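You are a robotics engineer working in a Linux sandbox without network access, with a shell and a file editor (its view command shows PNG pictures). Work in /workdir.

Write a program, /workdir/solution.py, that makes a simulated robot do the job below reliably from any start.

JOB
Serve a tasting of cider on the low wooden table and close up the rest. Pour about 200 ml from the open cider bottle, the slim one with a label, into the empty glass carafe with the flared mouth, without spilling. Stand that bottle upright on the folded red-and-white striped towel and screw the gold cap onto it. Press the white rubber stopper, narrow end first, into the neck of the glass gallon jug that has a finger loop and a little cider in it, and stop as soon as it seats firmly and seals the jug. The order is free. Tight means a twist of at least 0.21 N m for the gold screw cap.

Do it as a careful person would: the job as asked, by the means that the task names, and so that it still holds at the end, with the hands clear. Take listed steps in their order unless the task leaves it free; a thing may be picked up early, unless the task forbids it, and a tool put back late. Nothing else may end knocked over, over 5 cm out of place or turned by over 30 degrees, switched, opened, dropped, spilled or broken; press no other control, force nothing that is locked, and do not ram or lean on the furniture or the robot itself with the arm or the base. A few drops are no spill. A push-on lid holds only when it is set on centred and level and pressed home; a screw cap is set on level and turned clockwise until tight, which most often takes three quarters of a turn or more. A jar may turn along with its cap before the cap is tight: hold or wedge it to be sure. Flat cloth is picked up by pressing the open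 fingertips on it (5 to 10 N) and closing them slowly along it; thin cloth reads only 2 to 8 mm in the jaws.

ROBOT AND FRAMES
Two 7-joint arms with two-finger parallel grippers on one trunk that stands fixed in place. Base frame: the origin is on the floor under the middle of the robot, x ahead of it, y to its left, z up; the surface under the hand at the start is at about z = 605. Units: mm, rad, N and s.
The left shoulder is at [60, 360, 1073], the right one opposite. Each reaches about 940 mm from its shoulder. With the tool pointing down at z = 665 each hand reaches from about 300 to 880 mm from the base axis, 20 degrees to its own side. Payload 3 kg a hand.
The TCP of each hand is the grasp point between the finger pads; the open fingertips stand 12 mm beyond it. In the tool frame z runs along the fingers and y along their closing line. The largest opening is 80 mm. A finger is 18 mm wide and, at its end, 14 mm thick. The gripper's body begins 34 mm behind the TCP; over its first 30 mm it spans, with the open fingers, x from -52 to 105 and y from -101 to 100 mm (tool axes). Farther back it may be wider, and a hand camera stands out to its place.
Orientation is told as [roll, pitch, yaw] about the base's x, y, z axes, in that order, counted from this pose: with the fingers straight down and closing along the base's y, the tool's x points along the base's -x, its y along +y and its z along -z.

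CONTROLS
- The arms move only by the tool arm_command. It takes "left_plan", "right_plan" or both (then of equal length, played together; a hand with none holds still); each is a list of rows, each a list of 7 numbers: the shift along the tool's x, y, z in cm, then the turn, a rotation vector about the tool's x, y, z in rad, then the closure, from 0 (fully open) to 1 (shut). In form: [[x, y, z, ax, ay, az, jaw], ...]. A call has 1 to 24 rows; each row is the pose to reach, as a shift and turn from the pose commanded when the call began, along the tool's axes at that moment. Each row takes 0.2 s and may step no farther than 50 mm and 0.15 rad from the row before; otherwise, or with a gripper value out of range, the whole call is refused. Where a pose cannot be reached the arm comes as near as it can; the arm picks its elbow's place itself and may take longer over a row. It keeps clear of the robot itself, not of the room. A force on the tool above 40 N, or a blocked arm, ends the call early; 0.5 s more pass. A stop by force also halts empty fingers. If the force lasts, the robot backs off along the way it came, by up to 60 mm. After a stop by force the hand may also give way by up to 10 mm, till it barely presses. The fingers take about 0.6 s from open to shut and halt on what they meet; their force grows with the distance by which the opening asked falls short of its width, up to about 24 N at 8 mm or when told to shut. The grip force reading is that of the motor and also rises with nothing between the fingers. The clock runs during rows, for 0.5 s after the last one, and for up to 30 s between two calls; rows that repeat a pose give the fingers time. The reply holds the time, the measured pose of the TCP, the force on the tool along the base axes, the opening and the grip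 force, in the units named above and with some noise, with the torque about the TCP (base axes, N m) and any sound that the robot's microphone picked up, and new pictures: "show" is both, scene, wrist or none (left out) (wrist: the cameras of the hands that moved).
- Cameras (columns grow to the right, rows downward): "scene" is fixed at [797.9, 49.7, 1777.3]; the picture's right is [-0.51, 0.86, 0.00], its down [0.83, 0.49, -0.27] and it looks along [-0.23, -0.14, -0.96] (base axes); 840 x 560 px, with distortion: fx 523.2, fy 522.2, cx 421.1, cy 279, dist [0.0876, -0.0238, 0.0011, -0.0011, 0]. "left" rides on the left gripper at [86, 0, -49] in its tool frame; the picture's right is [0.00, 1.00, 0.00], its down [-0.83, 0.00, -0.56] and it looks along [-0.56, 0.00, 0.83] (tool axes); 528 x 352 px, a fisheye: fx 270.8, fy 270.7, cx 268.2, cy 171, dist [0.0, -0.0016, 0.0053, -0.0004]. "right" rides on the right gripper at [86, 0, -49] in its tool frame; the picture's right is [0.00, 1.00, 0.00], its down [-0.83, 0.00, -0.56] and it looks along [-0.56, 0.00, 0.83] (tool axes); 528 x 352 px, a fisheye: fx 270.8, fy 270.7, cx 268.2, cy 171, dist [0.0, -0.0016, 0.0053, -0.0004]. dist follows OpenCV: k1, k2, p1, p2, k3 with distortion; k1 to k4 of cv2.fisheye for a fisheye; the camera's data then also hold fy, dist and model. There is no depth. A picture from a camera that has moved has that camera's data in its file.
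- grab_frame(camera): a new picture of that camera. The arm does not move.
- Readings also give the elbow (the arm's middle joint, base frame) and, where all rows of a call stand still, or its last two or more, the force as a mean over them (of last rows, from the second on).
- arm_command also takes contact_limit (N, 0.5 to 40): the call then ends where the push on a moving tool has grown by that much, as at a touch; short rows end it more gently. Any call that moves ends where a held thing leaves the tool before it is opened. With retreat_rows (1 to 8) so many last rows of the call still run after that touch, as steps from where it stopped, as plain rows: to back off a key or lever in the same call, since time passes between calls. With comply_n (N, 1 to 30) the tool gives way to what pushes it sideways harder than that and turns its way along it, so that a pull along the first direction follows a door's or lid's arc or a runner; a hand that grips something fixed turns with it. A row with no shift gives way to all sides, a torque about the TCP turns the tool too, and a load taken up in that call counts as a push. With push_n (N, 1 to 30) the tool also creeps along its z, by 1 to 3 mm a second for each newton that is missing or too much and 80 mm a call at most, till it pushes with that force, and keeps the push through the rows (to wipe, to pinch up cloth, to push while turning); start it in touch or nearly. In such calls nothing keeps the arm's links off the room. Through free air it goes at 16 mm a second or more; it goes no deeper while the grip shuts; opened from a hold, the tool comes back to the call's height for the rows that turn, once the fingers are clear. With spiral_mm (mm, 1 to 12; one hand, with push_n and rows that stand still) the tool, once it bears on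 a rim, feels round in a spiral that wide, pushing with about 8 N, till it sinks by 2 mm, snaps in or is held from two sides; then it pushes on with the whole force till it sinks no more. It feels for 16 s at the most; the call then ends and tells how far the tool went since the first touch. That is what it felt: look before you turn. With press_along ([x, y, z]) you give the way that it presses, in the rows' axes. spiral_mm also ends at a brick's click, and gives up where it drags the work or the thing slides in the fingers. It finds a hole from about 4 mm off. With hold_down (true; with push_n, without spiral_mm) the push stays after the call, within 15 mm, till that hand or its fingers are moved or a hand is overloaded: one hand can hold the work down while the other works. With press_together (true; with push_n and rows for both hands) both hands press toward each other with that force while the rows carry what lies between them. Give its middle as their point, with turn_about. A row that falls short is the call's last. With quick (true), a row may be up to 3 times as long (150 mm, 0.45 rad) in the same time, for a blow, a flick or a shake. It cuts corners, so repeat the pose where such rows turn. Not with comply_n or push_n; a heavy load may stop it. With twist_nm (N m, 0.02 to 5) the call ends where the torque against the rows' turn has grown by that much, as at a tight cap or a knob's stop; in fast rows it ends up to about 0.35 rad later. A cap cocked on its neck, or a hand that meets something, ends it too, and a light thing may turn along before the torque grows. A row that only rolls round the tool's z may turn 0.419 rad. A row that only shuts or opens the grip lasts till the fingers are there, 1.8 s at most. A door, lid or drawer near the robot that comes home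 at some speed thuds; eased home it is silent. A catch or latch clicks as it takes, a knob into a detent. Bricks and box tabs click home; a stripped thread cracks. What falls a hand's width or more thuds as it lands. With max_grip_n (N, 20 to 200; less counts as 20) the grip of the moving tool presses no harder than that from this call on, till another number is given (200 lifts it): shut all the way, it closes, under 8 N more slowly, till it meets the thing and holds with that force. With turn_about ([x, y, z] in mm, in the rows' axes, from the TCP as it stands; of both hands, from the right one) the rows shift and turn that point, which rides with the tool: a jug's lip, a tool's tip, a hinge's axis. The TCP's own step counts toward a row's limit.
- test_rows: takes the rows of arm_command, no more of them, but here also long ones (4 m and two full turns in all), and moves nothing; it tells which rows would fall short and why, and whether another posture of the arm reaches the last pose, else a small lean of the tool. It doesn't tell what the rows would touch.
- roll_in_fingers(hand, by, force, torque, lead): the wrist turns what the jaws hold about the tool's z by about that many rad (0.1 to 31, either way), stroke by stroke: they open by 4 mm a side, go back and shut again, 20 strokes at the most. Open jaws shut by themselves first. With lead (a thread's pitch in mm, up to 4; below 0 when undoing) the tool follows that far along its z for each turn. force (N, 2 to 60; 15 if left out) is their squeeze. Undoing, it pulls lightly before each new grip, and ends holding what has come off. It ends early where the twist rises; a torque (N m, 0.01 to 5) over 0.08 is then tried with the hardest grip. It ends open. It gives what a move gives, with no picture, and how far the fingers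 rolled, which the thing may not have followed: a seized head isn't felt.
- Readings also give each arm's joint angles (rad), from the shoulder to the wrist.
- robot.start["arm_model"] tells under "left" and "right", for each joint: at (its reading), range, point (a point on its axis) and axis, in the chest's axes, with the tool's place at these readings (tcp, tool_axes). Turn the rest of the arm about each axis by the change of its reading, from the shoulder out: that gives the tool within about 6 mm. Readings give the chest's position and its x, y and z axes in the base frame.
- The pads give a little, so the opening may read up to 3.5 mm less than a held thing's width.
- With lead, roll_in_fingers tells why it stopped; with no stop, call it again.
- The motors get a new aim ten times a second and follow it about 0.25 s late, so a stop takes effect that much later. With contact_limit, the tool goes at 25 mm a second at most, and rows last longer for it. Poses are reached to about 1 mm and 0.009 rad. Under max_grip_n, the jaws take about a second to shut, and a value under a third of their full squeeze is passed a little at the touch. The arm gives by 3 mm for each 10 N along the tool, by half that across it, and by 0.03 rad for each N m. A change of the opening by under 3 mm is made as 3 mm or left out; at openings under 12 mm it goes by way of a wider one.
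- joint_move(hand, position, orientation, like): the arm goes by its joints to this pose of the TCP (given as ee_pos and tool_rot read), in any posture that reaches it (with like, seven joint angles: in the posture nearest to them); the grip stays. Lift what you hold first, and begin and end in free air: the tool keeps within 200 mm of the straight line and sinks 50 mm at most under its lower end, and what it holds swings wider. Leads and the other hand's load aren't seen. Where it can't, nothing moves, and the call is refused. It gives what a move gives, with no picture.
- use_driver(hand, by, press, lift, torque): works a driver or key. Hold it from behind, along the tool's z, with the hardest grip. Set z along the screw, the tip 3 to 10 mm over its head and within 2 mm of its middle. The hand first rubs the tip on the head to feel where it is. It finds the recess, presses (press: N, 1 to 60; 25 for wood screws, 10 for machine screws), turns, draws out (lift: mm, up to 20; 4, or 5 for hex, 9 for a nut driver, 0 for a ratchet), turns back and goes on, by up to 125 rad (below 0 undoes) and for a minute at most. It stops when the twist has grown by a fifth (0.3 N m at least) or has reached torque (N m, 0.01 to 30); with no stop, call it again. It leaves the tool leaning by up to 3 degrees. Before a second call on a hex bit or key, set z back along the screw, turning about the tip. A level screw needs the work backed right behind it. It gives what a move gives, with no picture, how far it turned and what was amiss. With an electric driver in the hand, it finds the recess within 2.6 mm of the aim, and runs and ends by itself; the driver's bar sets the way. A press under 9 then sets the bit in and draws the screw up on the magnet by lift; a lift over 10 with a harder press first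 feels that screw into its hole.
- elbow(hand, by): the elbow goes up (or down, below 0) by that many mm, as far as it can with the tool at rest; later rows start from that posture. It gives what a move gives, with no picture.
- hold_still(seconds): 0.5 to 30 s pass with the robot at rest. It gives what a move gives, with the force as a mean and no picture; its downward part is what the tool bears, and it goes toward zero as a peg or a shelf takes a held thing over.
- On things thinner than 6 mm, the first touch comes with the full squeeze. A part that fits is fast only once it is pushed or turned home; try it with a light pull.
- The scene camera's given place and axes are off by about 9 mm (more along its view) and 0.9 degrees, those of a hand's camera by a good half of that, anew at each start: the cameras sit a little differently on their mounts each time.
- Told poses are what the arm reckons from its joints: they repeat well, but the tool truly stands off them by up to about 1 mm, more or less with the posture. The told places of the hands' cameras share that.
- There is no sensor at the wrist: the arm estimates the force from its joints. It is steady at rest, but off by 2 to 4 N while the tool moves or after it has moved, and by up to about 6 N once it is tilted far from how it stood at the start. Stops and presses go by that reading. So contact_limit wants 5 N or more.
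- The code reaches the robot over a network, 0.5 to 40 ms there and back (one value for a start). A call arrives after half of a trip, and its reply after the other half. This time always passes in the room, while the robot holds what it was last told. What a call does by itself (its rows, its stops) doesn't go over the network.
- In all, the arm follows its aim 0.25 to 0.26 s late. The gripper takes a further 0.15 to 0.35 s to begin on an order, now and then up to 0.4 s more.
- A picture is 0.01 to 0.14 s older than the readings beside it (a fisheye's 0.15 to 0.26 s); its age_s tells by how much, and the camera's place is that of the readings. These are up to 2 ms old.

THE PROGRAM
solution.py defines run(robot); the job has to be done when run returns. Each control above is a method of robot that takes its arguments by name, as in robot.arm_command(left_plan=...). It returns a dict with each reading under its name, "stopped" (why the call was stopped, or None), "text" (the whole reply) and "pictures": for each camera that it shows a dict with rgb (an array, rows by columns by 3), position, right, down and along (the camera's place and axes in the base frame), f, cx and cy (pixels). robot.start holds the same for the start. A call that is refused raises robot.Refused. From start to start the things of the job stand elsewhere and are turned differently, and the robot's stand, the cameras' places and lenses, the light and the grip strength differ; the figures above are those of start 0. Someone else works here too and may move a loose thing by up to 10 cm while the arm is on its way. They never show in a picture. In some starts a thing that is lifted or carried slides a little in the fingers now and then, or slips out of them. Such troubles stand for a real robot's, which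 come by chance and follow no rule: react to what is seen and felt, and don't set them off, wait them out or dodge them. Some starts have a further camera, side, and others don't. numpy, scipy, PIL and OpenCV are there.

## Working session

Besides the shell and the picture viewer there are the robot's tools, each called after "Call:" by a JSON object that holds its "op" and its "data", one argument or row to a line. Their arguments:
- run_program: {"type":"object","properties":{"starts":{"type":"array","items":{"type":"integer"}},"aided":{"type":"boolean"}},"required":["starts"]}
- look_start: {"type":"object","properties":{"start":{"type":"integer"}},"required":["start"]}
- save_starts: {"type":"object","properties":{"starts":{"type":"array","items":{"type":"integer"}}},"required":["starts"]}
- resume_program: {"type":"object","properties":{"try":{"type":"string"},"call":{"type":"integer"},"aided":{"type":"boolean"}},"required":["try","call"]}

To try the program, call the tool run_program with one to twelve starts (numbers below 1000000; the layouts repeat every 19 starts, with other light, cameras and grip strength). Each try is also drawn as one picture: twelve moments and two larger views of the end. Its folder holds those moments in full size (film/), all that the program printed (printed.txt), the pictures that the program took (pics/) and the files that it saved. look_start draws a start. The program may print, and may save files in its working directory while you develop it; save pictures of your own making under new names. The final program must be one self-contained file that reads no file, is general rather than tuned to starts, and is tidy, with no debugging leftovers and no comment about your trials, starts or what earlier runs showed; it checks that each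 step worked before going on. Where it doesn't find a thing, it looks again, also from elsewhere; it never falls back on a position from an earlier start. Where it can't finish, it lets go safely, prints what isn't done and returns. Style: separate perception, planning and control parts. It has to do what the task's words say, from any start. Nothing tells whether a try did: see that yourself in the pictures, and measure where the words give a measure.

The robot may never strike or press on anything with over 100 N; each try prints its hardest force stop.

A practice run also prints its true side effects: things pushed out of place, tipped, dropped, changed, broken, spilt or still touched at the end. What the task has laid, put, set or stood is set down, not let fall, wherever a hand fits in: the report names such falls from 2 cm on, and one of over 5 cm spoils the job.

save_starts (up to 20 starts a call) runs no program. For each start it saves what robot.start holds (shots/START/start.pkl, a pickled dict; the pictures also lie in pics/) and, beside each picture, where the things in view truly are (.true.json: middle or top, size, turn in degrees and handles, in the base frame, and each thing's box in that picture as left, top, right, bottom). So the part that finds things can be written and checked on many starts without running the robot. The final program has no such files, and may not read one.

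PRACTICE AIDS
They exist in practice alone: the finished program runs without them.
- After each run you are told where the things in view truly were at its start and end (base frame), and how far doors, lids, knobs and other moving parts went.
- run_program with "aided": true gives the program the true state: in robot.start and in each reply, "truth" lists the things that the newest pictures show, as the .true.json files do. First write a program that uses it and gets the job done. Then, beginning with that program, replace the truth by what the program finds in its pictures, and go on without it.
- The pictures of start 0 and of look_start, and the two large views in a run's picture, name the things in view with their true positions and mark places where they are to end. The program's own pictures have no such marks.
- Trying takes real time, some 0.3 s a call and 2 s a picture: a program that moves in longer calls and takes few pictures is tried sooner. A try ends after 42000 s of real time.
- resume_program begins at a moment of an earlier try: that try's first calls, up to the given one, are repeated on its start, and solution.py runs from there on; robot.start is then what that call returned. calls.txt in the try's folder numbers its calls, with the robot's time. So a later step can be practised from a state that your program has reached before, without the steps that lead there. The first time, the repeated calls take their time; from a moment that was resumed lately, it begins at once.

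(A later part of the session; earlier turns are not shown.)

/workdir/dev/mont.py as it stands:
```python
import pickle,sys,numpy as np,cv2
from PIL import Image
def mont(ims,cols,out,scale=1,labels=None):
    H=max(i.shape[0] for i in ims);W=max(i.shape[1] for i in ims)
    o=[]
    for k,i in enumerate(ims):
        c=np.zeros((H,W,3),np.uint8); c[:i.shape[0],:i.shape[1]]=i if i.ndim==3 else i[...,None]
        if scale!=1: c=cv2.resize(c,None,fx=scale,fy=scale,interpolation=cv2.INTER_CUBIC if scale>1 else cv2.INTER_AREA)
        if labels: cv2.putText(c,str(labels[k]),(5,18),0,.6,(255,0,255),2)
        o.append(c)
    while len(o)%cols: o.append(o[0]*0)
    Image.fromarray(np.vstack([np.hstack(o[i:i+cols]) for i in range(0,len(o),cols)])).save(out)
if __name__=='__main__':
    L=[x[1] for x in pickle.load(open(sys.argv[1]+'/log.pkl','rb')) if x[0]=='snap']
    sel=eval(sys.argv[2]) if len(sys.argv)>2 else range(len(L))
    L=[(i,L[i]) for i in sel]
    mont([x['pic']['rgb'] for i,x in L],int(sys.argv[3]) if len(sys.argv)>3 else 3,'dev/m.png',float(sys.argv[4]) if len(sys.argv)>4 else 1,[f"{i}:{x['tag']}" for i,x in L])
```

```bash
cd /workdir && cat src/d_plan.py src/e_moves.py
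```

```text
# ----------------------------------------------------------------------------------------------
# Planning
# ----------------------------------------------------------------------------------------------

# Balls (x, y, z, radius) in the left tool's frame; the right hand is their mirror image.
FINGER_BALLS = [(0, y, z, 11) for y in (-46, 46) for z in (2, -14)]
PALM_BALLS = ([(0, y, z, 31) for y in (-72, -36, 0, 36, 72) for z in (-65, -75)]
              + [(0, y, -48, 14) for y in (-86, -56, 56, 86)]
              + [(0, -58, -28, 11), (0, 58, -28, 11), (86, 0, -54, 24), (55, 0, -80, 14), (-38, 0, -55, 20)])
WRIST_BALLS = [(0, 0, -125, 46), (0, 0, -165, 46), (0, 0, -207, 50), (0, 0, -240, 48),
               (-42, 42, -130, 36), (0, -80, -105, 20)]
TOOL_BALLS = np.array(FINGER_BALLS + PALM_BALLS + WRIST_BALLS, float)
HAND_BALLS = len(FINGER_BALLS) + len(PALM_BALLS)

BEAM_FRONT, BEAM_TOP = 190.0, 745.0
POLE = (-60.0, 0.0, 45.0, 1800.0)
EASY_POSTURE = np.array([0.0, 0.3, 0.0, 1.8, 0.0, 1.3, -0.8])
POSTURE_SPREAD = np.array([0.6, 0.5, 0.6, 0.4, 1.2, 0.6, 1.5])
STRETCHED_ELBOW = 0.5
LEAST_ROOM, AMPLE_ROOM = 8.0, 45.0
LEAST_PLAY, AMPLE_PLAY = 0.1, 0.45
# Ways to carry the bottle, as (swerve, rise, price): straight, around either side, over everything.
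DETOURS = [(0, 0, 0), (110, 0, 10), (-110, 0, 10), (220, 0, 20), (-220, 0, 20), (0, 290, 45)]


class Arm:
    """Kinematics of one arm; every method takes a batch of postures."""

    def __init__(self, start, hand):
        model, chest = start["arm_model"][hand], np.array(start["chest position"])
        self.side = SIDE[hand]
        self.rest = np.array(model["at"])
        self.low, self.high = np.array(model["range"]).T
        self.low[3] = max(self.low[3], STRETCHED_ELBOW)
        self.points = np.vstack([model["point"], model["tcp"]]) + chest
        self.axes = unit(model["axis"])
        self.tool_axes = squared_up(np.array(model["tool_axes"]).T)
        self.cross = np.cross(np.eye(3), self.axes[:, None])

    def forward(self, q):
        """TCP, tool axes, joint points and joint axes."""
        angle = (np.atleast_2d(q) - self.rest)[..., None, None]
        turns = np.eye(3) + np.sin(angle) * self.cross + (1 - np.cos(angle)) * (self.cross @ self.cross)
        frame = np.broadcast_to(np.eye(3), turns[:, 0].shape)
        place = np.broadcast_to(self.points[0], (len(turns), 3))
        points, axes = [], []
        for joint, link in enumerate(np.diff(self.points, axis=0)):
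            points.append(place)
            axes.append(frame @ self.axes[joint])
            frame = frame @ turns[:, joint]
            place = place + frame @ link
        return place, frame @ self.tool_axes, np.stack(points, 1), np.stack(axes, 1)

    def step_toward(self, q, place, axes, damping=1e-4):
        """The smallest joint change toward a pose, which is how the robot follows rows."""
        tcp, tool, points, joint_axes = self.forward(q)
        columns = np.concatenate([np.cross(joint_axes, tcp[:, None] - points) / 1000, joint_axes], 2)
        miss = np.c_[(place - tcp) / 1000, turn_vector(axes @ tool.transpose(0, 2, 1))]
        gram = columns.transpose(0, 2, 1) @ columns + damping * np.eye(6)
        return (columns @ np.linalg.solve(gram, miss[..., None]))[..., 0], np.abs(miss).max(1)

    def solve(self, q, place, axes):
        """Postures that reach the poses from the guesses q, and which of them succeeded."""
        for damping in [1e-2] * 22 + [1e-4] * 14:
            change, miss = self.step_toward(q, place, axes, damping)
            change *= np.minimum(1, 0.5 / (np.abs(change).max(1, keepdims=True) + 1e-9))
            q = np.clip(q + change, self.low + 1.5 * LEAST_PLAY, self.high - 1.5 * LEAST_PLAY)
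        return q, miss < 1e-3

    def play(self, q):
        """How far the nearest joint is from its limit."""
        return np.minimum(q - self.low, self.high - q).min(-1)

    def balls(self, q, load=NO_BALLS):
        """Centres and radii of balls that enclose the load, hand, wrist and links, in that order."""
        tcp, tool, points, axes = self.forward(q)
        shoulder, elbow, wrist = points[:, 1], points[:, 3], points[:, 5]
        upper, fore, inward = -self.side * axes[:, 2], self.side * axes[:, 4], -self.side * axes[:, 5]
        links = [(wrist + inward * 10, 56), (wrist + inward * 72, 54), (wrist + fore * 50 + inward * 80, 40),
                 (wrist + fore * 100 + inward * 75, 38), (wrist + fore * 150 + inward * 55, 42)]
        links += [(wrist + fore * d, 60) for d in (210, 260, 320)]
        links += [(elbow + axes[:, 3] * d, 60) for d in (-50, 0, 50)]
        links += [(shoulder + upper * d, 62) for d in (240, 160, 80, 0)]
        carried = np.vstack([load, TOOL_BALLS * [1, self.side, 1, 1]])
        centres = np.concatenate([tcp[:, None] + carried[:, :3] @ tool.transpose(0, 2, 1),
                                  np.stack([centre for centre, _ in links], 1)], 1)
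        return centres, np.r_[carried[:, 3], [radius for _, radius in links]]

    def body(self, q, load=NO_BALLS):
        """The balls of all the postures in one list."""
        centres, radii = self.balls(q, load)
        return np.c_[centres.reshape(-1, 3), np.tile(radii, len(centres))]


def gap_to_cylinder(centres, x, y, radius, top):
    out, over = np.hypot(centres[..., 0] - x, centres[..., 1] - y) - radius, centres[..., 2] - top
    return np.hypot(np.maximum(out, 0), np.maximum(over, 0)) + np.minimum(np.maximum(out, over), 0)


def detour(start, goal, aside, rise):
    """Three poses that lead from each start pose to its goal pose."""
    way, swing = goal[0] - start[0], turn_vector(start[1].transpose(0, 2, 1) @ goal[1])
    offset = aside * unit(np.cross(UP, way + 1e-6)) + rise * UP
    shares = (0.0, 1.0) if rise else (0.25, 0.75)
    return [(start[0] + way * share + offset, start[1] @ turn(swing * share)) for share in shares] + [goal]


@dataclass
class Choices:
    """Candidate motions: for each its option's number, first and last posture, and worst margins."""
    option: np.ndarray
    first: np.ndarray
    last: np.ndarray
    room: np.ndarray
    play: np.ndarray

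    def __len__(self):
        return len(self.option)

    def take(self, index):
        return Choices(*(column[index] for column in vars(self).values()))

    def fork(self, count):
        """Each choice repeated count times, numbered anew."""
        forked = self.take(np.repeat(np.arange(len(self)), count))
        forked.option = np.arange(len(forked))
        return forked

    def merit(self):
        return np.minimum(self.room, AMPLE_ROOM) + 80 * np.minimum(self.play, AMPLE_PLAY)


class Planner:
    """Finds motions of one arm among the things on the table and the other arm."""

    def __init__(self, arm, posture, places, other_balls, load=NO_BALLS):
        self.arm, self.posture, self.places, self.load = arm, posture, places, load
        self.other_centres, self.other_radii = other_balls[:, :3], other_balls[:, 3]
        self.random = np.random.default_rng(0)

    def room(self, q, touching=()):
        """Least gap to anything. The hand and its load may come up to the things named in touching."""
        centres, radii = self.arm.balls(q, self.load)
        tips, hand = len(self.load) + len(FINGER_BALLS), len(self.load) + HAND_BALLS
        gap = centres[..., 2] - TABLE_Z + 15
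        gap[:, :tips] += 35
        gap[:, :hand] += 15
        gap = np.minimum(gap, np.hypot(np.maximum(centres[..., 0] - BEAM_FRONT, 0),
                                       np.maximum(centres[..., 2] - BEAM_TOP, 0)))
        gap = np.minimum(gap, gap_to_cylinder(centres, *POLE))
        for name, xy in self.places.items():
            first = hand if name in touching else 0
            for radius, height in ENVELOPES[name]:
                near = gap_to_cylinder(centres[:, first:], xy[0], xy[1], radius, TABLE_Z + height)
                gap[:, first:] = np.minimum(gap[:, first:], near)
        apart = (centres ** 2).sum(-1)[..., None] - 2 * centres @ self.other_centres.T + (self.other_centres ** 2).sum(1)
        gap = np.minimum(gap, (np.sqrt(np.maximum(apart, 0)) - self.other_radii).min(-1) - 20)
        return (gap - radii).min(1)

    def staying(self):
        """The one choice of going on from the present posture."""
        q = self.posture[None]
        return Choices(np.arange(1), q, q, np.full(1, np.inf), np.full(1, np.inf))

    def entering(self, place, axes, guesses=14, touching=()):
        """Choices of posture for each of the poses."""
        count = len(axes)
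        option = np.repeat(np.arange(count), guesses)
        q = EASY_POSTURE + self.random.normal(size=(len(option), 7)) * POSTURE_SPREAD
        q[::guesses] = self.posture
        q, solved = self.arm.solve(np.clip(q, self.arm.low, self.arm.high),
                                   np.broadcast_to(place, (count, 3))[option], axes[option])
        room = self.room(q, touching)
        return Choices(option, q, q, room, self.arm.play(q)).take(solved & (room > LEAST_ROOM))

    def following(self, choices, route, touching=()):
        """The choices that can go on along the route: straight moves to one pose per option."""
        for place, axes in route:
            if not len(choices):
                break
            place = place[choices.option] if np.ndim(place) == 2 else place
            axes = axes[choices.option] if np.ndim(axes) == 3 else axes
            q, room, play = choices.last, choices.room, choices.play
            tcp, tool = self.arm.forward(q)[:2]
            swing = turn_vector(tool.transpose(0, 2, 1) @ axes)
            steps = 1 + int(max(np.linalg.norm(place - tcp, axis=1).max() / 25, np.linalg.norm(swing, axis=1).max() / 0.13))
            for share in np.arange(1, steps + 1) / steps:
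                before, aim = q, (tcp + (place - tcp) * share, tool @ turn(swing * share))
                for _ in range(2):
                    change, miss = self.arm.step_toward(q, *aim)
                    q = q + change
                smooth = (miss < 0.01) & (np.abs(q - before).max(1) < 0.4)
                room = np.minimum(room, self.room(q, touching))
                play = np.where(smooth, np.minimum(play, self.arm.play(q)), -1)
            choices = Choices(choices.option, choices.first, q, room, play)
            choices = choices.take((room > LEAST_ROOM) & (play > LEAST_PLAY))
        return choices

    def carrying(self, choices, goal, onward=(), touching=()):
        """The best choices for taking the upright bottle to goal and onward, and their route to goal."""
        start, best = self.arm.forward(choices.last)[:2], (-np.inf, choices.take([]), None)
        for aside, rise, price in DETOURS:
            if best[0] > AMPLE_ROOM + 80 * AMPLE_PLAY - 15 - price:
                break
            route = detour(start, goal, aside, rise)
            found = self.ranked(self.following(self.following(choices, route), onward, touching))
            if len(found) and found.merit()[0] - price > best[0]:
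                best = found.merit()[0] - price, found, route
        return best[1:]

    def joint_path(self, goal):
        """Postures to pass on the way to goal with room to spare, or None."""
        here = self.posture
        need = min(30.0, self.room(here)[0] - 3, self.room(goal)[0] - 3)
        shares = np.linspace(0, 1, 25)[:, None]
        if self.room(here + (goal - here) * shares).min() > need:
            return [goal]
        spread = self.random.uniform(0.15, 0.7, (150, 1))
        vias = here + (goal - here) * self.random.uniform(0.2, 0.8, (150, 1)) + spread * self.random.normal(size=(150, 7))
        vias = vias[self.arm.play(vias) > 2 * LEAST_PLAY]
        for via in sorted(vias, key=lambda v: np.linalg.norm(v - here) + np.linalg.norm(v - goal)):
            if self.room(np.vstack([here + (via - here) * shares, via + (goal - via) * shares])).min() > need:
                return [via, goal]
        return None

    def ranked(self, choices, cost=None):
        """The choices from best to worst; cost is a price for each option."""
        worth = choices.merit() - 3 * np.linalg.norm(choices.first - self.posture, axis=1)
        if cost is not None:
            worth = worth - cost[choices.option]
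        return choices.take(np.argsort(-worth))


YAWS = np.radians(np.arange(-180, 180, 10.0))
APPROACH = 60.0           # straight way of the open hand onto the bottle
HOVER = 200.0             # of the open hand over the start of that way
LIFT = 50.0
CLEAR_Z = 1000.0          # a hand that points down passes over the glassware from this height on
LIP_RADIUS = 12.0
TILT_OVER_MOUTH = np.radians(55)
LAST_TILT = np.radians(96)
OVER_MOUTH = 45.0         # of a held closure while the hand looks at the mouth
STROKE = 3.6              # rad that the wrist turns the cap by in one go


def pick(route, option):
    """One option's poses out of a route that has a pose for each option."""
    return [(place[option] if np.ndim(place) == 2 else place, axes[option] if np.ndim(axes) == 3 else axes)
            for place, axes in route]


def raised(pose, height):
    return pose[0] + height * UP, pose[1]


def holding_pose(name, foot, yaw, hold=None):
    """Tool pose that has the held thing upright with its foot at a point."""
    usual, hold = HOLDS[name].axis, hold or HOLDS[name]
    lean = np.arctan2(np.cross(hold.axis, usual)[1], hold.axis @ usual)
    axes = (from_the_side if name == "bottle" else from_above)(yaw) @ turn([0.0, lean, 0.0])
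    return foot - axes @ hold.foot, axes


def backed_off(pose):
    return pose[0] - APPROACH * pose[1][..., 2], pose[1]


def pouring_pose(carafe, yaw, way, tilt, hold):
    """Tool pose for the bottle rolled by tilt to one side (way), its lip over or on its way to the carafe."""
    yaw, way = np.broadcast_arrays(yaw, way)
    forward = -way[..., None] * from_the_side(yaw)[..., 1]
    axes = from_the_side(yaw) @ about_z(way * tilt)
    lip = hold.point(SHAPES["bottle"].height) - way[..., None] * [0.0, LIP_RADIUS, 0.0]
    share = min(tilt / TILT_OVER_MOUTH, 1.0)
    ahead = np.interp(share, [0, 0.5, 1], [-115, -58, -11])
    over_rim = SHAPES["carafe"].height + 12 + 30 / np.tan(np.clip(tilt, TILT_OVER_MOUTH, np.pi / 2))
    height = np.interp(share, [0, 1], [SHAPES["bottle"].height + LIFT, over_rim])
    return at_height(carafe, TABLE_Z + height) + forward * ahead - (axes @ lip[..., None])[..., 0], axes


def tilting_route(carafe, yaw, way, first, last, hold, step=0.24):
    tilts = np.linspace(first, last, 2 + int(abs(last - first) / step))[1:]
    return [pouring_pose(carafe, yaw, way, tilt, hold) for tilt in tilts]


def rolling_route(pose, angle):
    return [(pose[0], pose[1] @ about_z(part)) for part in np.linspace(0, angle, 2 + int(abs(angle)))[1:]]


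def plan_descent(planner, name, xy):
    """Ways to come down on the cap or stopper from above, one option for each of YAWS."""
    grasp = holding_pose(name, at_height(xy, TABLE_Z), YAWS)
    choices = planner.entering(at_height(xy, CLEAR_Z), grasp[1], 6)
    return planner.following(planner.following(choices, [raised(grasp, 60)]), [grasp], (name,)), grasp


def plan_closing(planner, name, vessel, xy, hold, looks, screwing):
    """Ways to look at a mouth from sides a quarter turn apart, then to set the closure on it."""
    mouth = at_height(xy, TABLE_Z + SHAPES[vessel].height)
    above = [holding_pose(name, mouth + OVER_MOUTH * UP, YAWS - quarter * np.pi / 2, hold) for quarter in range(looks)[::-1]]
    seat = holding_pose(name, mouth - 15 * UP, YAWS, hold)
    choices = planner.entering(*raised(above[0], 25), 8)
    route = above + [seat] + (rolling_route(seat, STROKE) if screwing else [])
    return planner.following(choices, route, (vessel,)), above


def plan_pour(planner, choices, carafe, hold):
    """Ways to carry the lifted bottle beside the carafe and tilt it, with their route, yaw and way."""
    _, yaw, way = combinations(choices.option, YAWS[::2], [1.0, -1.0])
    found, route = planner.carrying(choices.fork(len(YAWS)), pouring_pose(carafe, yaw, way, 0.0, hold),
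                                    tilting_route(carafe, yaw, way, 0.0, LAST_TILT, hold), ("carafe",))
    return found, route, yaw, way


def plan_standing(planner, choices, spots, z, hold, touching=(), leaving=False):
    """Ways to carry the lifted bottle over one of the spots and lower it, with their route, foot and yaw."""
    _, spot, yaw = combinations(choices.option, np.arange(len(spots)), YAWS[::2] if len(spots) > 1 else YAWS)
    feet = at_height(spots, z)[spot]
    down = holding_pose("bottle", feet, yaw, hold)
    onward = [down] + ([backed_off(down), raised(backed_off(down), HOVER)] if leaving else [])
    found, route = planner.carrying(choices.fork(len(yaw) // len(choices)), raised(down, LIFT), onward, touching)
    return found, route, feet, yaw


def plan_bottle_grasp(planner, bottle):
    """Ways to take the bottle from the side and lift it, one option for each of YAWS."""
    grasp = holding_pose("bottle", at_height(bottle, TABLE_Z), YAWS)
    choices = planner.following(planner.entering(*raised(backed_off(grasp), HOVER)), [backed_off(grasp)])
    return planner.ranked(planner.following(choices, [grasp, raised(grasp, LIFT)], ("bottle",)))


def plan_lookout(planner, points, elevations, distances, blockers, earlier=()):
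    """Camera poses around the points, with a price for what hides them and for eyes used earlier."""
    target = points.mean(0)
    bearing, elevation, distance = combinations(YAWS[::2], elevations, distances)
    toward_eye = heading(bearing) * np.cos(elevation)[:, None] + np.outer(np.sin(elevation), UP)
    eyes = target + distance[:, None] * toward_eye
    lines = points - eyes[:, None]
    offsets = blockers[:, :3] - eyes[:, None]
    share = np.clip(lines @ offsets.transpose(0, 2, 1) / (lines ** 2).sum(-1, keepdims=True), 0, 1)
    gaps = np.linalg.norm(lines[:, :, None] * share[..., None] - offsets[:, None], axis=-1) - blockers[:, 3]
    cost = 150 * ramp(gaps.min(-1, initial=np.inf), 15, 0).mean(1) + (distance - min(distances)) / 20
    for eye in earlier:
        cost = cost + 80 * ramp(toward_eye @ unit(eye - target), 0.7, 1.0)
    return planner.entering(*looking(eyes, target, UP), 5), cost
```

```bash
cd /workdir && cat src/f_control.py dev/lib.py dev/u9.py dev/exp_common.py
```

```text
# ----------------------------------------------------------------------------------------------
# Control
# ----------------------------------------------------------------------------------------------

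FULL_OPENING = 80.0


class Rig:
    """The robot's controls in terms of poses in the base frame."""

    def __init__(self, robot):
        self.robot = robot
        self.readings = robot.start
        self.arms = {hand: Arm(robot.start, hand) for hand in HANDS}
        self.closure = {hand: 0.0 for hand in HANDS}
        self.sounds = ""

    def call(self, control, **arguments):
        """Run a control, keep its readings and return why it was cut short, if it was."""
        try:
            self.readings = getattr(self.robot, control)(**arguments)
        except self.robot.Refused as refusal:
            raise Trouble(f"the robot refused a move ({refusal})") from refusal
        self.sounds += str(self.readings.get("heard") or "")
        return self.readings["stopped"]

    def pose(self, hand):
        attitude = Rotation.from_euler("xyz", self.readings[hand + "_tool_rot"]).as_matrix()
        return np.array(self.readings[hand + "_ee_pos"]), attitude @ TOOL_DOWN

    def posture(self, hand):
        return np.array(self.readings[hand + "_joint angles"])

    def opening(self, hand):
        return self.readings[hand + "_grip_width"]

    def force(self, hand):
        return np.array(self.readings[hand + "_wrist_force"])

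    def rest(self, seconds=0.5):
        self.call("hold_still", seconds=seconds)

    def picture(self, camera):
        return self.robot.grab_frame(camera=camera)["pictures"][camera]

    def rows(self, hand, steps, **options):
        """Play steps (shift in mm, turn in rad; tool axes). Returns why they were cut short, if they were."""
        plan = [[*map(float, np.asarray(step[:3]) / 10), *map(float, step[3:]), self.closure[hand]] for step in steps]
        return self.call("arm_command", **{hand + "_plan": plan}, **options)

    def grip(self, hand, opening):
        self.closure[hand] = float(1 - opening / FULL_OPENING)
        self.rows(hand, np.zeros((3, 6)))
        return self.opening(hand)

    def glide(self, hand, route, speed=150.0, spin=0.55, **options):
        """Go through the poses in straight lines, easing in and out. Returns why it stopped, if it did."""
        poses = [self.pose(hand), *route]
        legs = [(b[0] - a[0], turn_vector(a[1].T @ b[1])) for a, b in zip(poses, poses[1:])]
        ends = np.cumsum([1e-3 + max(np.linalg.norm(shift) / speed, np.linalg.norm(swing) / spin) for shift, swing in legs])
        count = int(np.ceil(ends[-1] / 0.2)) + (2 if ends[-1] > 0.4 else 0)
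        pace = np.minimum(np.minimum(np.arange(1, count + 1), np.arange(count, 0, -1)), 3.0)
        aims = []
        for progress in np.interp(np.cumsum(pace) / pace.sum() * ends[-1], np.r_[0, ends], np.arange(len(poses))):
            leg = min(int(progress), len(legs) - 1)
            aims.append((poses[leg][0] + legs[leg][0] * (progress - leg), poses[leg][1] @ turn(legs[leg][1] * (progress - leg))))
        place, axes = poses[0]
        for batch in np.array_split(np.arange(count), int(np.ceil(count / 20))):
            steps = [np.r_[axes.T @ (aims[i][0] - place), turn_vector(axes.T @ aims[i][1])] for i in batch]
            if self.rows(hand, steps, **options):
                return self.readings["stopped"]
            place, axes = aims[batch[-1]]
        return None

    def miss(self, hand, place, axes):
        here, tool = self.pose(hand)
        return np.linalg.norm(place - here), np.linalg.norm(turn_vector(tool.T @ axes))

    def go(self, hand, route, within=1.5, **options):
        """Glide along the route and correct the last pose till it is within so many mm."""
        if self.glide(hand, route, **options):
            raise Trouble(f"the {hand} hand met something on its way")
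        for _ in range(3):
            shift, swing = self.miss(hand, *route[-1])
            if shift > 25 or swing > 0.15:
                raise Trouble(f"the {hand} hand fell short of a pose")
            if max(shift, swing * 150) < within:
                break
            self.glide(hand, route[-1:])

    def swing(self, hand, postures):
        """Go through the postures by the joints, in hops short enough to keep to the planned way."""
        arm = self.arms[hand]
        for goal in postures:
            here = self.posture(hand)
            hops = int(np.ceil(np.abs(goal - here).max() / 0.8))
            for share in np.arange(1, hops + 1) / hops:
                q = here + (goal - here) * share
                place, axes = (part[0] for part in arm.forward(q)[:2])
                with warnings.catch_warnings():
                    warnings.filterwarnings("ignore", "Gimbal lock")
                    attitude = Rotation.from_matrix(axes @ TOOL_DOWN).as_euler("xyz")
                if self.call("joint_move", hand=hand, position=place.tolist(), orientation=attitude.tolist(), like=q.tolist()):
                    raise Trouble(f"the {hand} arm met something on its way")


import sys,glob,pickle,json,time,os
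sys.path.insert(0,'/workdir/dev'); os.chdir('/workdir')
for _f in sorted(glob.glob('/workdir/src/[a-z]_*.py')): exec(compile(open(_f).read(),_f,'exec'))
from mont import mont
np.set_printoptions(precision=2,suppress=True,linewidth=200)
RUNS={s:(f'004_start{s}' if s in(2,4) else f'005_start{s}' if s<14 else f'006_start{s}') for s in range(19)}
def load(run): return [x[1] for x in pickle.load(open(f'runs/{run}/log.pkl','rb')) if x[0]=='snap']
START=pickle.load(open('shots/16/start.pkl','rb')); ARMS={h:Arm(START,h) for h in HANDS}
def truth(s):
    T={}
    for c in('scene','left','right'):
        for t in json.load(open(f'shots/{s}/pics/000_{c}.true.json'))['things']: T[t['name']]=np.array(t['centre'][:2])
    return dict(bottle=T['dry cider bottle'],carafe=T['carafe'],jug=T['gallon jug with bung'],towel=T['folded tea towel'])
def blockers(x):
    st=x['state']; h=x['cam']; out=[]
    for k in HANDS:
        X,r=ARMS[k].balls(np.array(st[k+'_joint angles'])); b=np.c_[X[0],r]; out.append(b[len(TOOL_BALLS):] if k==h else b)
    R=Rotation.from_euler('xyz',st[h+'_tool_rot']).as_matrix()@TOOL_DOWN
    return np.vstack(out+[placed(finger_balls(st[h+'_grip_width']),np.array(st[h+'_ee_pos']),R)])
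CAL=pickle.load(open('dev/cal.pkl','rb')) if os.path.exists('dev/cal.pkl') else {}
def mkview(x,s): return View(x['pic'],*CAL[s,x['cam']],blockers(x))
def views(s): return [mkview(x,s) for x in load(RUNS[s]) if x['tag'].startswith('sv')]
from lib import *
PP={**pickle.load(open('dev/P0.pkl','rb')),**pickle.load(open('dev/P1.pkl','rb'))}
H=HOLDS['bottle']; LOAD=H.balls(SHAPES['bottle'])
for s in range(int(sys.argv[1]),19,2):
    P=PP[s]; P.pop('stopper'); X=[x for x in load(RUNS[s]) if x['tag'].startswith('sv')]
    qR=np.array(X[0]['state']['right_joint angles']); qL=np.array(X[-1]['state']['left_joint angles']); t=time.time()
    other=ARMS['right'].body(qR); pl=Planner(ARMS['left'],qL,P,other); rest={k:v for k,v in P.items() if k!='bottle'}; p2=Planner(ARMS['left'],qL,rest,other,LOAD)
    g=plan_bottle_grasp(pl,P['bottle']); g=g.take(np.arange(min(len(g),16)))
    f,route,yaw,way=plan_pour(p2,g,P['carafe'],H); o=f.option[0]; t1=time.time()-t
    c=p2.following(g.fork(36).take([o]),route); c.room[:]=c.play[:]=np.inf
    sp=area_grid((430,700,-60,240),50.).reshape(-1,2); sp=sp[apart_from(sp,rest,90)]; t=time.time()
    f2,r2,feet,y2=plan_standing(p2,c,sp,605,H); t2=time.time()-t
    c=f2.take(np.arange(min(8,len(f2)))); c=p2.following(c,[r2[-1]]); t=time.time()
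    f3,r3,feet3,y3=plan_standing(p2,c,[P['towel']],622,H,('towel',),True)
    print(s,len(g),'grasp',np.degrees(YAWS[g.option[o//36]]).round(),g.room[o//36].round(),'pour',len(f),np.degrees(yaw[o]).round(),way[o],f.room[0].round(),f.play[0].round(2),(route[0][0][o]-route[-1][0][o]).round(),round(t1,1),'| spot',len(f2),feet[f2.option[0]][:2],f2.room[0].round(),round(t2,1),'| towel',len(f3),np.degrees(y3[f3.option[0]]).round(),f3.room[0].round(),f3.play[0].round(2),round(time.time()-t,1),flush=True)
import pickle,time
np.set_printoptions(precision=2,suppress=True,linewidth=200)
LOG=[]
def snap(rig,c,tag):
    rep=rig.robot.grab_frame(camera=c); LOG.append(('snap',dict(tag=tag,cam=c,pic=dict(rep['pictures'][c]),truth=rep.get('truth'),state={k:v for k,v in rig.readings.items() if k not in('pictures','truth')}))); return rep
def save(): pickle.dump(LOG,open('log.pkl','wb'))
def extra(rig): return [l[:90] for l in rig.readings['text'].split('\n') if not l.startswith(('left','right','chest','clock'))]
def mk(rig,h,places,load=NO_BALLS):
    o='left' if h=='right' else 'right'; X,r=rig.arms[o].balls(rig.posture(o))
    return Planner(rig.arms[h],rig.posture(h),places,(X[0],r),load)
def enter(rig,h,pl,ch,cost=None):
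    ch=pl.ranked(ch,cost)
    for i in range(min(len(ch),12)):
        path=pl.joint_path(ch.first[i])
        if path is not None:
            print('enter',ch.option[i],ch.room[i].round(),ch.play[i].round(2),ch.first[i],len(path)); rig.swing(h,path); print('  off',rig.posture(h)-ch.first[i]); return ch.option[i]
    raise Trouble('no path')
def resumed(robot,closure):
    if 'arm_model' not in robot.start:
        robot.start['arm_model']=ARM_MODEL
    rig=Rig(robot); rig.closure.update(closure); return rig
ARM_MODEL={'left': {'at': [0.05184, -0.20996, -0.03421, 2.03767, -0.00733, 1.31406, 0.02077], 'range': [[-2.86234, 2.86234], [-1.72788, 1.72788], [-2.86234, 2.86234], [0.10472, 3.03687], [-2.86234, 2.86234], [-0.57596, 3.12414], [-3.64774, 2.07694]], 'point': [[60.0, 360.0, 0.0], [60.0, 360.0, 0.0], [-5.8, 363.4, 309.1], [74.9, 362.0, 326.2], [467.2, 354.7, 308.4], [467.2, 354.7, 308.4], [555.1, 352.9, 201.4]], 'axis': [[0.0, 0.0, -1.0], [0.0518, 0.9987, 0.0], [0.2081, -0.0108, -0.978], [0.0185, 0.9998, -0.0071], [-0.9669, 0.0197, 0.2542], [0.0203, 0.9998, 0.0], [0.0004, 0.0, 1.0]], 'slides': [False, False, False, False, False, False, False], 'tcp': [555.1, 352.9, 101.4], 'tool_axes': [[-1.0, -0.0004, 0.0004], [-0.0004, 1.0, 0.0], [-0.0004, 0.0, -1.0]]}, 'right': {'at': [0.28728, -0.25395, 0.13631, 2.26422, 0.03875, 1.13115, 0.40369], 'range': [[-2.86234, 2.86234], [-1.72788, 1.72788], [-2.86234, 2.86234], [0.10472, 3.03687], [-2.86234, 2.86234], [-0.57596, 3.12414], [-3.64774, 2.07694]], 'point': [[60.0, -360.0, 0.0], [60.0, -360.0, 0.0], [-16.1, -382.5, 305.9], [56.6, -349.3, 326.4], [407.1, -196.4, 236.9], [407.1, -196.4, 236.9], [487.8, -161.9, 129.7]], 'axis': [[0.0, 0.0, 1.0], [-0.2834, 0.959, 0.0], [-0.2409, -0.0712, 0.9679], [-0.407, 0.9128, -0.0342], [0.8316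, 0.3548, -0.4272], [-0.392, 0.92, 0.0008], [-0.0019, 0.0001, -1.0]], 'slides': [False, False, False, False, False, False, False], 'tcp': [487.6, -161.9, 29.7], 'tool_axes': [[-1.0, 0.0008, 0.0019], [0.0008, 1.0, 0.0001], [-0.0019, 0.0001, -1.0]]}}
def run(robot):
    try: go(robot)
    finally: save()
```

```bash
cd /workdir && cat dev/u4.py dev/u5.py dev/u6.py dev/t15.py dev/t14.py; cat dev/exp6.py | head -80
```

```text
from lib import *
out={}
for s in range(int(sys.argv[1]),19,2):
    V=views(s); T=truth(s); P={}; t=time.time(); line=f'{s:2d}'
    for n in('carboy','jug','carafe','bottle','towel','stopper','cap'):
        f=find(V,n,TABLE_AREA,P); P[n]=f.xy; line+=f'|{n[:4]} {np.round(f.xy-T.get(n,0),1 if n in T else 0).tolist()} {f.score:.2f} {f.shown:.0f}'
        if n in('cap','stopper'): g=refined(V,SHAPES[n],f.xy,8); P[n]=g.xy; line+=f' {g.xy.round(1).tolist()} {g.score:.2f}'
    print(line,round(time.time()-t),flush=True); out[s]=P
pickle.dump(out,open(f'dev/P{sys.argv[1]}.pkl','wb'))
from lib import *
PP={**pickle.load(open('dev/P0.pkl','rb')),**pickle.load(open('dev/P1.pkl','rb'))}
R={}
rng=np.random.default_rng(0)
for s in range(int(sys.argv[1]),19,2):
    V=views(s); P=PP[s]
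    for v in V[::1]:
        for n in('jug','carafe','bottle','towel','stopper','cap'):
            f=find([v],n,area_around(P[n],120),P); e=np.linalg.norm(f.xy-P[n])
            while True:
                c=rng.uniform([380,-350],[850,280])
                if np.abs(c-P[n]).max()>(330 if n=='towel' else 200 if n=='jug' else 165): break
            g=find([v],n,area_around(c,120),P)
            R.setdefault(n,[]).append((e,f.score,f.shown,g.score,g.shown))
pickle.dump(R,open(f'/tmp/R{sys.argv[1]}.pkl','wb'))
from lib import *
def draw(v,sh,foot,fr=np.eye(3),K=3,im=None):
    P,N,W=sh.outline(((v.eye-foot)@fr)[None]); P=P[0]@fr.T+foot; px=v.project(P)
    if im is None: im=cv2.resize(v.picture['rgb'],None,fx=K,fy=K,interpolation=cv2.INTER_CUBIC)
    for p,w,s in zip(px,W[0],v.shows(P,px)):
        if w>0: cv2.circle(im,tuple(np.round((p+.5)*K-.5).astype(int)),1,(255,0,255) if s else (0,0,255),-1)
    return im
def fr_of(ax): 
    y=np.array([0,1.,0]); return np.c_[np.cross(y,ax),y,ax]
if __name__=='__main__':
    ims=[]
    for run,n in(('007_start16','stopper'),('009_start16','stopper'),('015_start16','cap')):
        for x in load(run):
            if x['cam']!='right' or x['state']['right_grip_width']>50: continue
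            v=mkview(x,16); t=time.time(); st,sc=find_in_fingers(v,n); print(run,x['tag'],x['state']['right_ee_pos'],st.foot,st.point(SHAPES[n].height),np.degrees(st.axis[0]).round(1),round(sc,2),round(time.time()-t,2))
            ims.append(draw(v.in_tool_frame(),SHAPES[n],st.foot,fr_of(st.axis))[560:,540:1060])
    mont(ims[:3]+ims[-3:],3,'dev/m.png')
    for run,n,tag,c in(('009_start16','jug','jv',[656,-215.]),('015_start16','bottle','m',[571,139.3])):
        V=[mkview(x,16) for x in load(run) if x['tag'].startswith(tag)]; sh=SHAPES[n]
        print(n,c,crossed_bearings(V,MOUTHS[n],np.array(c)+3),[(refined([v],MOUTHS[n],np.array(c)+3,9)) for v in V])
import numpy as np
from scipy.optimize import least_squares
np.set_printoptions(precision=1,suppress=True,linewidth=200)
Z=np.array([6,170,182,200,220,240,250,280.]); Rr=np.array([37,37,34.5,29,21,15,14,14])-2.7
z=np.arange(6.5,280); r=np.interp(z,Z,Rr)
def vol(th,h):
    s=-r[-1]+((280-z)*np.cos(th)+h)/np.sin(th); c=np.clip(s/r,-1,1)
    return (r*r*(np.pi-np.arccos(c)+c*np.sqrt(1-c*c))).sum()/1e3
V0=np.pi*34.3**2*(163-6)/1e3
H=np.arange(-30,40,.5)
def head(th,V): return np.interp(V,[vol(th,h) for h in H],H)
def sim(T,TH,p,V0=V0):
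    V=V0; out=[];t=np.arange(T[0],T[-1],.1); th=np.radians(np.interp(t+.35,T,TH))
    for a in th: V-=.1*p[0]*max(head(a,V)-p[1],0)**p[2]; out.append(V0-V)
    return np.interp(T,t,out)
if __name__=='__main__':
    print(V0,[(a,round(vol(np.radians(a),0))) for a in range(72,94,2)])
    F=np.load('dev/flow.npy')[:-1]; ok=F[:,0]>70; Vm=6.45*(F[:,6]-2.8)
    for p2 in(1,1.5,2,2.5):
        f=least_squares(lambda p:(sim(F[:,0],F[:,1],[*p,p2])-Vm)[ok],[.3,2],diff_step=1e-2); print(p2,f.x.round(3).tolist(),np.std(f.fun))
    s=sim(F[:,0],F[:,1],[*f.x,p2]); print(np.c_[F[:,:2],Vm,s,[head(np.radians(a),V0-v) for a,v in zip(F[:,1],s)]][::3])
from t13 import *
import re
np.set_printoptions(precision=2,suppress=True,linewidth=200)
C=np.array([566,-33.]); m=M[16,'right']
def level(v0,v,C,dbg=False):
    az=np.arctan2(*(v.p[:2]-C)[::-1]); a=np.linspace(-.8,.8,17); z=np.arange(-6,66,.5)
    def wall(a): return np.stack(np.broadcast_arrays(C[0]+45.5*np.cos(a),C[1]+45.5*np.sin(a),605+z[:,None]),-1)
    lg=lambda w,X: np.log(sample(w.rgb.astype(np.float32),w.project(X))+6)
    near,far=[(lg(v,X)-lg(v0,X)) for X in(wall(az+a),wall(az+np.pi+a*.7))]
    base=np.median(near[:6],(0,1)); near-=base; far-=base
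    y=(near[...,0]-near[...,2]).mean(1); d=-far.mean((1,2))
    k=np.r_[np.ones(6),0,-np.ones(6)]/6
    e1=np.correlate(y,k,'same'); e2=np.correlate(d,k,'same'); e1[:16]=e1[-7:]=e2[:16]=e2[-7:]=0
    if dbg: return y,d
    return z[e1.argmax()],e1.max(),z[e2.argmax()],e2.max(),z[(e1+e2).argmax()],y.max()
if __name__=='__main__':
    v0=View(L0[12]['pic'],m); out=[]
    for x in L0[26:30]+L:
        s=x['state']; from scipy.spatial.transform import Rotation as Ro
        R=Ro.from_euler('xyz',s['left_tool_rot']).as_matrix()@np.diag([-1,1,-1]); th=np.degrees(np.arccos(-R[2,0]))
        r=level(v0,View(x['pic'],m),C); print(x['tag'],s['clock'],round(th,1),np.array(r)); out.append((s['clock'],th,*r))
    np.save('dev/flow.npy',out)
def tr(r,n): return [(t['centre'],t['yaw'],t['tilt'],t['foot_top_z']) for t in r['truth'] if n in t['name']]
def st(rig,tag):
    r=snap(rig,'right',tag); print(tag,rig.pose('right')[0],rig.opening('right'),'F',rig.force('right'),rig.torque('right'),'L',rig.force('left'),rig.torque('left'),'j7',rig.posture('right')[6],tr(r,'cap'),tr(r,'bottle'))
def more(rig): print('   ',[l for l in rig.readings['text'].split('\n') if not l.startswith(('left_','right_','chest','clock'))],{k:v for k,v in rig.readings.items() if not k.startswith(('left_','right_','chest','clock','text','pictures','truth'))})
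def go(robot):
    rig=resumed(robot,{'left':1.0,'right':1.0}); A=np.array
    R=from_above(np.radians(20+86)); S0=A([570.7,139.6])
    for d in ([0,0],[1,0],[-1,0],[0,1],[0,-1],[2.5,0],[0,-2.5],[-3,3]):
        S=S0+d
        rig.go('right',[(at_height(S,904),R)],within=.5)
        s=rig.glide('right',[(at_height(S,880),R)],speed=6,contact_limit=6); print(d,bool(s),rig.pose('right')[0])
        if rig.pose('right')[0][2]>895:
            rig.rows('right',np.zeros((5,6)),push_n=8,spiral_mm=5); more(rig); st(rig,'spiral')
        rig.glide('right',[(rig.pose('right')[0]+[0,0,16],R)],speed=15,contact_limit=10); print('  up',rig.readings['stopped'],rig.opening('right'))
    rig.go('right',[(at_height(S0,904),R)],within=.5)
    rig.glide('right',[(at_height(S0,880),R)],speed=6,contact_limit=6)
    rig.rows('right',np.zeros((5,6)),push_n=8,spiral_mm=5); more(rig); st(rig,'spiral')
    for tq in (.15,.22,.3,.4,.5,.7,1.0,1.5):
        rig.readings=robot.roll_in_fingers(hand='right',by=12.0,force=20,torque=tq,lead=3); more(rig); st(rig,f'roll{tq}')
```

```bash
cd /workdir && cat dev/exp2.py dev/exp3.py dev/exp4.py dev/exp5.py | head -220
```

```text
def go(robot):
    print(list(robot.start.keys()))
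    rig=resumed(robot,{'left':1.0}); A=np.array
    C=A([566,-33.]); yaw=np.radians(-100); way=-1.
    for n in [81,81,82,82,82,83,83,83,83,84,84,84,84,84,84,85,85,85,85,85,85,85,85,86,86,86,86,86,86,86,86,87,87,87,87,87,87,87,87]:
        rig.glide('left',[pouring_pose(C,yaw,way,np.radians(n))],spin=.1)
        r=snap(rig,'right',f'p{n}'); print(n,rig.readings['clock'],np.degrees(np.arccos(-rig.pose('left')[1][2,0])).round(2),rig.force('left'),rig.torque('left'),extra(rig),rig.heard())
    rig.go('left',tilting_route(C,yaw,way,np.radians(87),0),speed=80,spin=.3); rig.rest(2); snap(rig,'right','done'); print('w',rig.opening('left'),rig.force('left'),rig.torque('left'))
def go(robot):
    rig=resumed(robot,{'left':1.0}); A=np.array
    C=A([566,-33.]); yaw=np.radians(-100); way=-1.
    p,R=pouring_pose(C,yaw,way,0); F=[]
    for k in range(12):
        d=A([0,0,15.])*(-1)**k+A([0,10.,0])*(k%3-1)
        rig.glide('left',[(p+d,R)],speed=40); rig.glide('left',[(p,R)],speed=40); rig.rest(4); F.append(rig.force('left')); print(F[-1])
    print(np.mean(F,0),np.std(F,0))
def tr(r,n): return [t for t in r['truth'] if n in t['name']]
def go(robot):
    rig=resumed(robot,{'left':1.0}); A=np.array
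    P=dict(carafe=A([566,-33.]),jug=A([656,-215.]),towel=A([754,259.]),carboy=A([967,-119.]),cap=A([450,30.]),stopper=A([430,-130.]))
    pl=mk(rig,'right',dict(P,bottle=A([446,-12.]))); enter(rig,'right',pl,pl.entering(A([400,-400,1100.]),TOOL_DOWN[None],20))
    S=A([570,140.]); pl=mk(rig,'left',P,BOTTLE_HOLD.balls(SHAPES['bottle']))
    g,R=bottle_pose(S,TABLE_Z,YAWS); up=g+[0,0,LIFT]; here=rig.pose('left')
    mid=(here[0]+[0,140,0],here[1])
    ch=pl.ranked(pl.following(pl.staying(len(YAWS)),[mid,(up,R),(g+[0,0,5],R)])); k=ch.option[0]; print(np.degrees(YAWS[ch.option]),ch.room)
    rig.go('left',[mid,(up[k],R[k]),(g[k]+[0,0,8],R[k])],speed=100,spin=.4)
    print(rig.glide('left',[(g[k]-[0,0,8],R[k])],speed=8,contact_limit=6),rig.pose('left')[0]-g[k]); rig.rest(); print(rig.force('left'))
    P['bottle']=S
    pl=mk(rig,'right',P); Rc=from_above(YAWS); c=at_height(P['cap'],619.5)
    ch=pl.following(pl.entering(c+[0,0,340],Rc),[(c+[0,0,60],Rc)]); ch=pl.following(ch,[(c,Rc)],('cap',))
    o=enter(rig,'right',pl,ch); print(np.degrees(YAWS[o]))
    for h in (200,100,50):
        rig.go('right',[(c+[0,0,h],Rc[o])],within=.6); r=snap(rig,'right',f'c{h}'); print(tr(r,'cap'))
    print(rig.glide('right',[(c,Rc[o])],speed=25,contact_limit=7)); snap(rig,'right','at')
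    print('w',rig.grip('right',0),rig.force('right')); snap(rig,'right','grip')
    rig.go('right',[(c+[0,0,340],Rc[o])]); r=snap(rig,'right','lift'); print(tr(r,'cap'),rig.pose('right')[0],rig.opening('right'))
    pl=mk(rig,'right',P); m=at_height(S,885+14.5+40)
    ch=pl.entering(m+[0,0,30],Rc,touching=('bottle',)); print(np.degrees(YAWS[np.unique(ch.option)]))
    ch=pl.following(ch,[(m,Rc),(m,Rc@about_z(1.5)),(m,Rc),(m,Rc@about_z(-1.5))],('bottle',)); print(np.degrees(YAWS[np.unique(ch.option)]))
    o=enter(rig,'right',pl,ch)
    for a in(1.5,0,-1.5):
        rig.go('right',[(m,Rc[o]@about_z(a))],within=.6); rig.rest(); r=snap(rig,'right',f'm{a}'); print(tr(r,'cap'),tr(r,'bottle'),rig.pose('right')[0],rig.posture('right'))
    rig.rest()
def tr(r,n): return [(t['centre'],t['yaw'],t['tilt'],t['foot_top_z']) for t in r['truth'] if n in t['name']]
def st(rig,tag):
    r=snap(rig,'right',tag); print(tag,rig.pose('right')[0],rig.opening('right'),'F',rig.force('right'),rig.torque('right'),'L',rig.force('left'),rig.torque('left'),'j7',rig.posture('right')[6],tr(r,'cap'),tr(r,'bottle'))
def more(rig): print('   ',[l for l in rig.readings['text'].split('\n') if not l.startswith(('left_','right_','chest','clock'))],{k:v for k,v in rig.readings.items() if not k.startswith(('left_','right_','chest','clock','text','pictures','truth'))})
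def go(robot):
    rig=resumed(robot,{'left':1.0,'right':1.0}); A=np.array
    R=from_above(np.radians(20+86)); S=A([570.7,139.3])
    rig.go('right',[(at_height(S,906),R)],within=.5); rig.rest(); st(rig,'over')
    print(rig.glide('right',[(at_height(S,875),R)],speed=6,contact_limit=6)); rig.rest(); st(rig,'touch')
    for k in range(5):
        rig.readings=robot.roll_in_fingers(hand='right',by=2.0,force=20,torque=0.3,lead=3); more(rig); st(rig,f'roll{k}')
```

```bash
cd /workdir && cp dev/P0.pkl dev/P0_old.pkl && cp dev/P1.pkl dev/P1_old.pkl && export OMP_NUM_THREADS=1 OPENBLAS_NUM_THREADS=1 && (python3 dev/u4.py 0 > /tmp/u4_0.txt 2>&1 & python3 dev/u4.py 1 > /tmp/u4_1.txt 2>&1; wait); cat /tmp/u4_0.txt /tmp/u4_1.txt
```

```text
 0|carb [969.0, -120.0] 0.96 7|jug [0.2, -0.8] 0.97 7|cara [0.2, -0.8] 0.98 10|bott [0.0, -1.0] 0.92 10|towe [-4.0, -6.0] 1.16 8|stop [430.0, -132.0] 0.99 10 [430.6, -130.5] 0.67|cap [450.0, 30.0] 1.00 10 [451.4, 28.4] 0.63 17
 2|carb [968.0, -68.0] 1.06 8|jug [0.2, 1.5] 1.08 9|cara [-1.0, 0.0] 1.00 10|bott [0.0, -0.8] 1.02 9|towe [-4.0, 0.0] 1.40 8|stop [430.0, -80.0] 1.09 9 [430.0, -78.9] 0.69|cap [450.0, 80.0] 1.02 9 [450.2, 79.4] 0.59 16
 4|carb [968.0, -119.0] 0.93 7|jug [0.8, 0.0] 1.00 9|cara [0.0, -0.2] 0.88 10|bott [0.8, -0.8] 0.85 9|towe [0.0, -5.0] 1.16 9|stop [430.0, -132.0] 1.05 10 [430.5, -130.2] 0.66|cap [450.0, 30.0] 0.99 10 [450.9, 29.1] 0.63 16
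 6|carb [968.0, -119.0] 0.95 7|jug [2.0, -0.2] 0.91 7|cara [0.5, -0.2] 0.97 10|bott [1.2, -0.8] 0.97 10|towe [-1.0, 0.0] 1.45 9|stop [430.0, -132.0] 1.09 10 [430.0, -131.1] 0.65|cap [450.0, 30.0] 1.01 9 [450.9, 28.0] 0.57 16
 8|carb [1018.0, -120.0] 0.95 7|jug [-1.2, 0.5] 0.99 7|cara [-1.2, -0.5] 1.08 10|bott [-0.2, -1.0] 0.94 9|towe [-5.0, -4.0] 1.01 9|stop [480.0, -132.0] 1.07 10 [479.1, -130.7] 0.68|cap [498.0, 30.0] 1.01 9 [499.5, 28.4] 0.65 16
10|carb [969.0, -69.0] 1.11 8|jug [-0.2, 0.5] 1.09 8|cara [0.2, -0.2] 1.10 10|bott [0.8, -1.2] 1.07 8|towe [-4.0, -4.0] 1.25 9|stop [430.0, -80.0] 0.96 10 [430.5, -78.9] 0.70|cap [450.0, 80.0] 0.98 9 [450.6, 79.4] 0.61 16
12|carb [969.0, -168.0] 0.98 6|jug [0.8, 0.2] 1.05 9|cara [-1.0, -0.5] 0.83 10|bott [0.0, -1.2] 0.95 10|towe [-3.0, -1.0] 1.36 8|stop [430.0, -182.0] 1.07 8 [430.0, -178.8] 0.65|cap [450.0, -20.0] 0.99 10 [451.1, -20.3] 0.64 16
14|carb [965.0, -168.0] 0.92 6|jug [0.8, 1.5] 1.07 8|cara [-1.2, 1.0] 1.10 10|bott [0.5, -1.0] 1.04 9|towe [0.0, 0.0] 1.40 10|stop [430.0, -182.0] 0.94 9 [429.8, -179.7] 0.62|cap [450.0, -20.0] 0.92 10 [450.5, -20.6] 0.66 16
16|carb [968.0, -120.0] 1.04 7|jug [0.2, 0.5] 1.08 9|cara [-0.2, -0.5] 1.15 10|bott [0.5, -1.5] 1.02 9|towe [-4.0, -7.0] 0.94 10|stop [430.0, -132.0] 1.06 10 [430.0, -130.5] 0.69|cap [450.0, 30.0] 0.99 10 [450.6, 28.2] 0.67 16
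18|carb [920.0, -120.0] 1.01 7|jug [0.2, -0.8] 1.06 8|cara [0.0, -1.2] 1.07 10|bott [0.5, -2.5] 0.91 9|towe [0.0, -6.0] 1.36 9|stop [378.0, -132.0] 1.00 10 [380.9, -131.1] 0.70|cap [400.0, 30.0] 1.09 10 [401.4, 28.0] 0.64 16
 1|carb [968.0, -118.0] 0.95 7|jug [1.8, 0.5] 1.02 7|cara [-1.0, 1.2] 1.00 10|bott [0.5, 0.5] 1.05 10|towe [-3.0, -2.0] 1.20 10|stop [430.0, -132.0] 1.07 10 [430.9, -128.8] 0.68|cap [450.0, 30.0] 1.00 10 [451.1, 29.7] 0.64 17
 3|carb [968.0, -122.0] 1.02 7|jug [0.0, -0.5] 0.99 8|cara [0.0, -1.2] 1.11 10|bott [1.2, -0.8] 0.91 9|towe [-2.0, -5.0] 1.10 9|stop [430.0, -132.0] 1.01 10 [430.9, -130.9] 0.67|cap [450.0, 30.0] 0.98 10 [451.8, 28.0] 0.63 17
 5|carb [918.0, -68.0] 1.04 8|jug [1.2, -0.2] 1.02 8|cara [-0.2, -0.8] 1.01 10|bott [1.0, -1.5] 1.07 7|towe [-1.0, 1.0] 1.22 8|stop [378.0, -82.0] 1.05 10 [380.9, -80.2] 0.68|cap [400.0, 80.0] 1.09 10 [401.1, 78.0] 0.64 17
 7|carb [918.0, -120.0] 1.04 7|jug [0.5, -0.5] 0.99 7|cara [1.0, -0.8] 1.03 10|bott [1.2, -1.0] 0.99 10|towe [-2.0, -3.0] 1.31 9|stop [380.0, -132.0] 1.01 10 [381.4, -130.2] 0.69|cap [400.0, 30.0] 1.05 10 [401.8, 28.6] 0.62 16
 9|carb [920.0, -168.0] 0.94 7|jug [1.0, 0.8] 0.98 7|cara [0.2, -0.2] 1.08 10|bott [0.5, 0.2] 1.01 9|towe [-4.0, -5.0] 1.02 9|stop [380.0, -182.0] 0.93 9 [381.6, -180.5] 0.61|cap [400.0, -20.0] 1.01 8 [401.8, -21.6] 0.52 16
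11|carb [921.0, -119.0] 1.05 7|jug [1.5, 0.0] 1.03 8|cara [0.8, -0.2] 1.13 10|bott [0.8, -1.0] 1.05 9|towe [-1.0, -3.0] 1.45 10|stop [380.0, -132.0] 1.06 9 [381.1, -130.0] 0.64|cap [400.0, 30.0] 1.05 9 [401.6, 28.6] 0.58 16
13|carb [917.0, -69.0] 1.01 8|jug [1.2, -1.2] 0.94 10|cara [0.5, -1.8] 0.92 10|bott [1.8, -2.0] 1.02 7|towe [4.0, -7.0] 1.06 9|stop [380.0, -82.0] 1.03 10 [381.1, -80.0] 0.68|cap [400.0, 80.0] 1.01 10 [401.8, 78.0] 0.62 16
15|carb [969.0, -120.0] 1.03 7|jug [0.2, 0.0] 1.06 7|cara [-0.5, -0.2] 1.09 10|bott [-0.5, -2.2] 1.03 9|towe [-2.0, -4.0] 1.17 9|stop [430.0, -132.0] 1.03 10 [430.0, -130.2] 0.69|cap [450.0, 30.0] 1.01 10 [450.2, 28.6] 0.65 17
17|carb [919.0, -119.0] 0.97 7|jug [0.0, -0.8] 1.04 8|cara [-0.2, -0.8] 1.02 10|bott [-0.2, -1.2] 1.01 7|towe [-2.0, -4.0] 0.97 10|stop [378.0, -132.0] 0.99 10 [379.8, -130.7] 0.66|cap [400.0, 30.0] 1.01 10 [400.5, 28.6] 0.60 17
```

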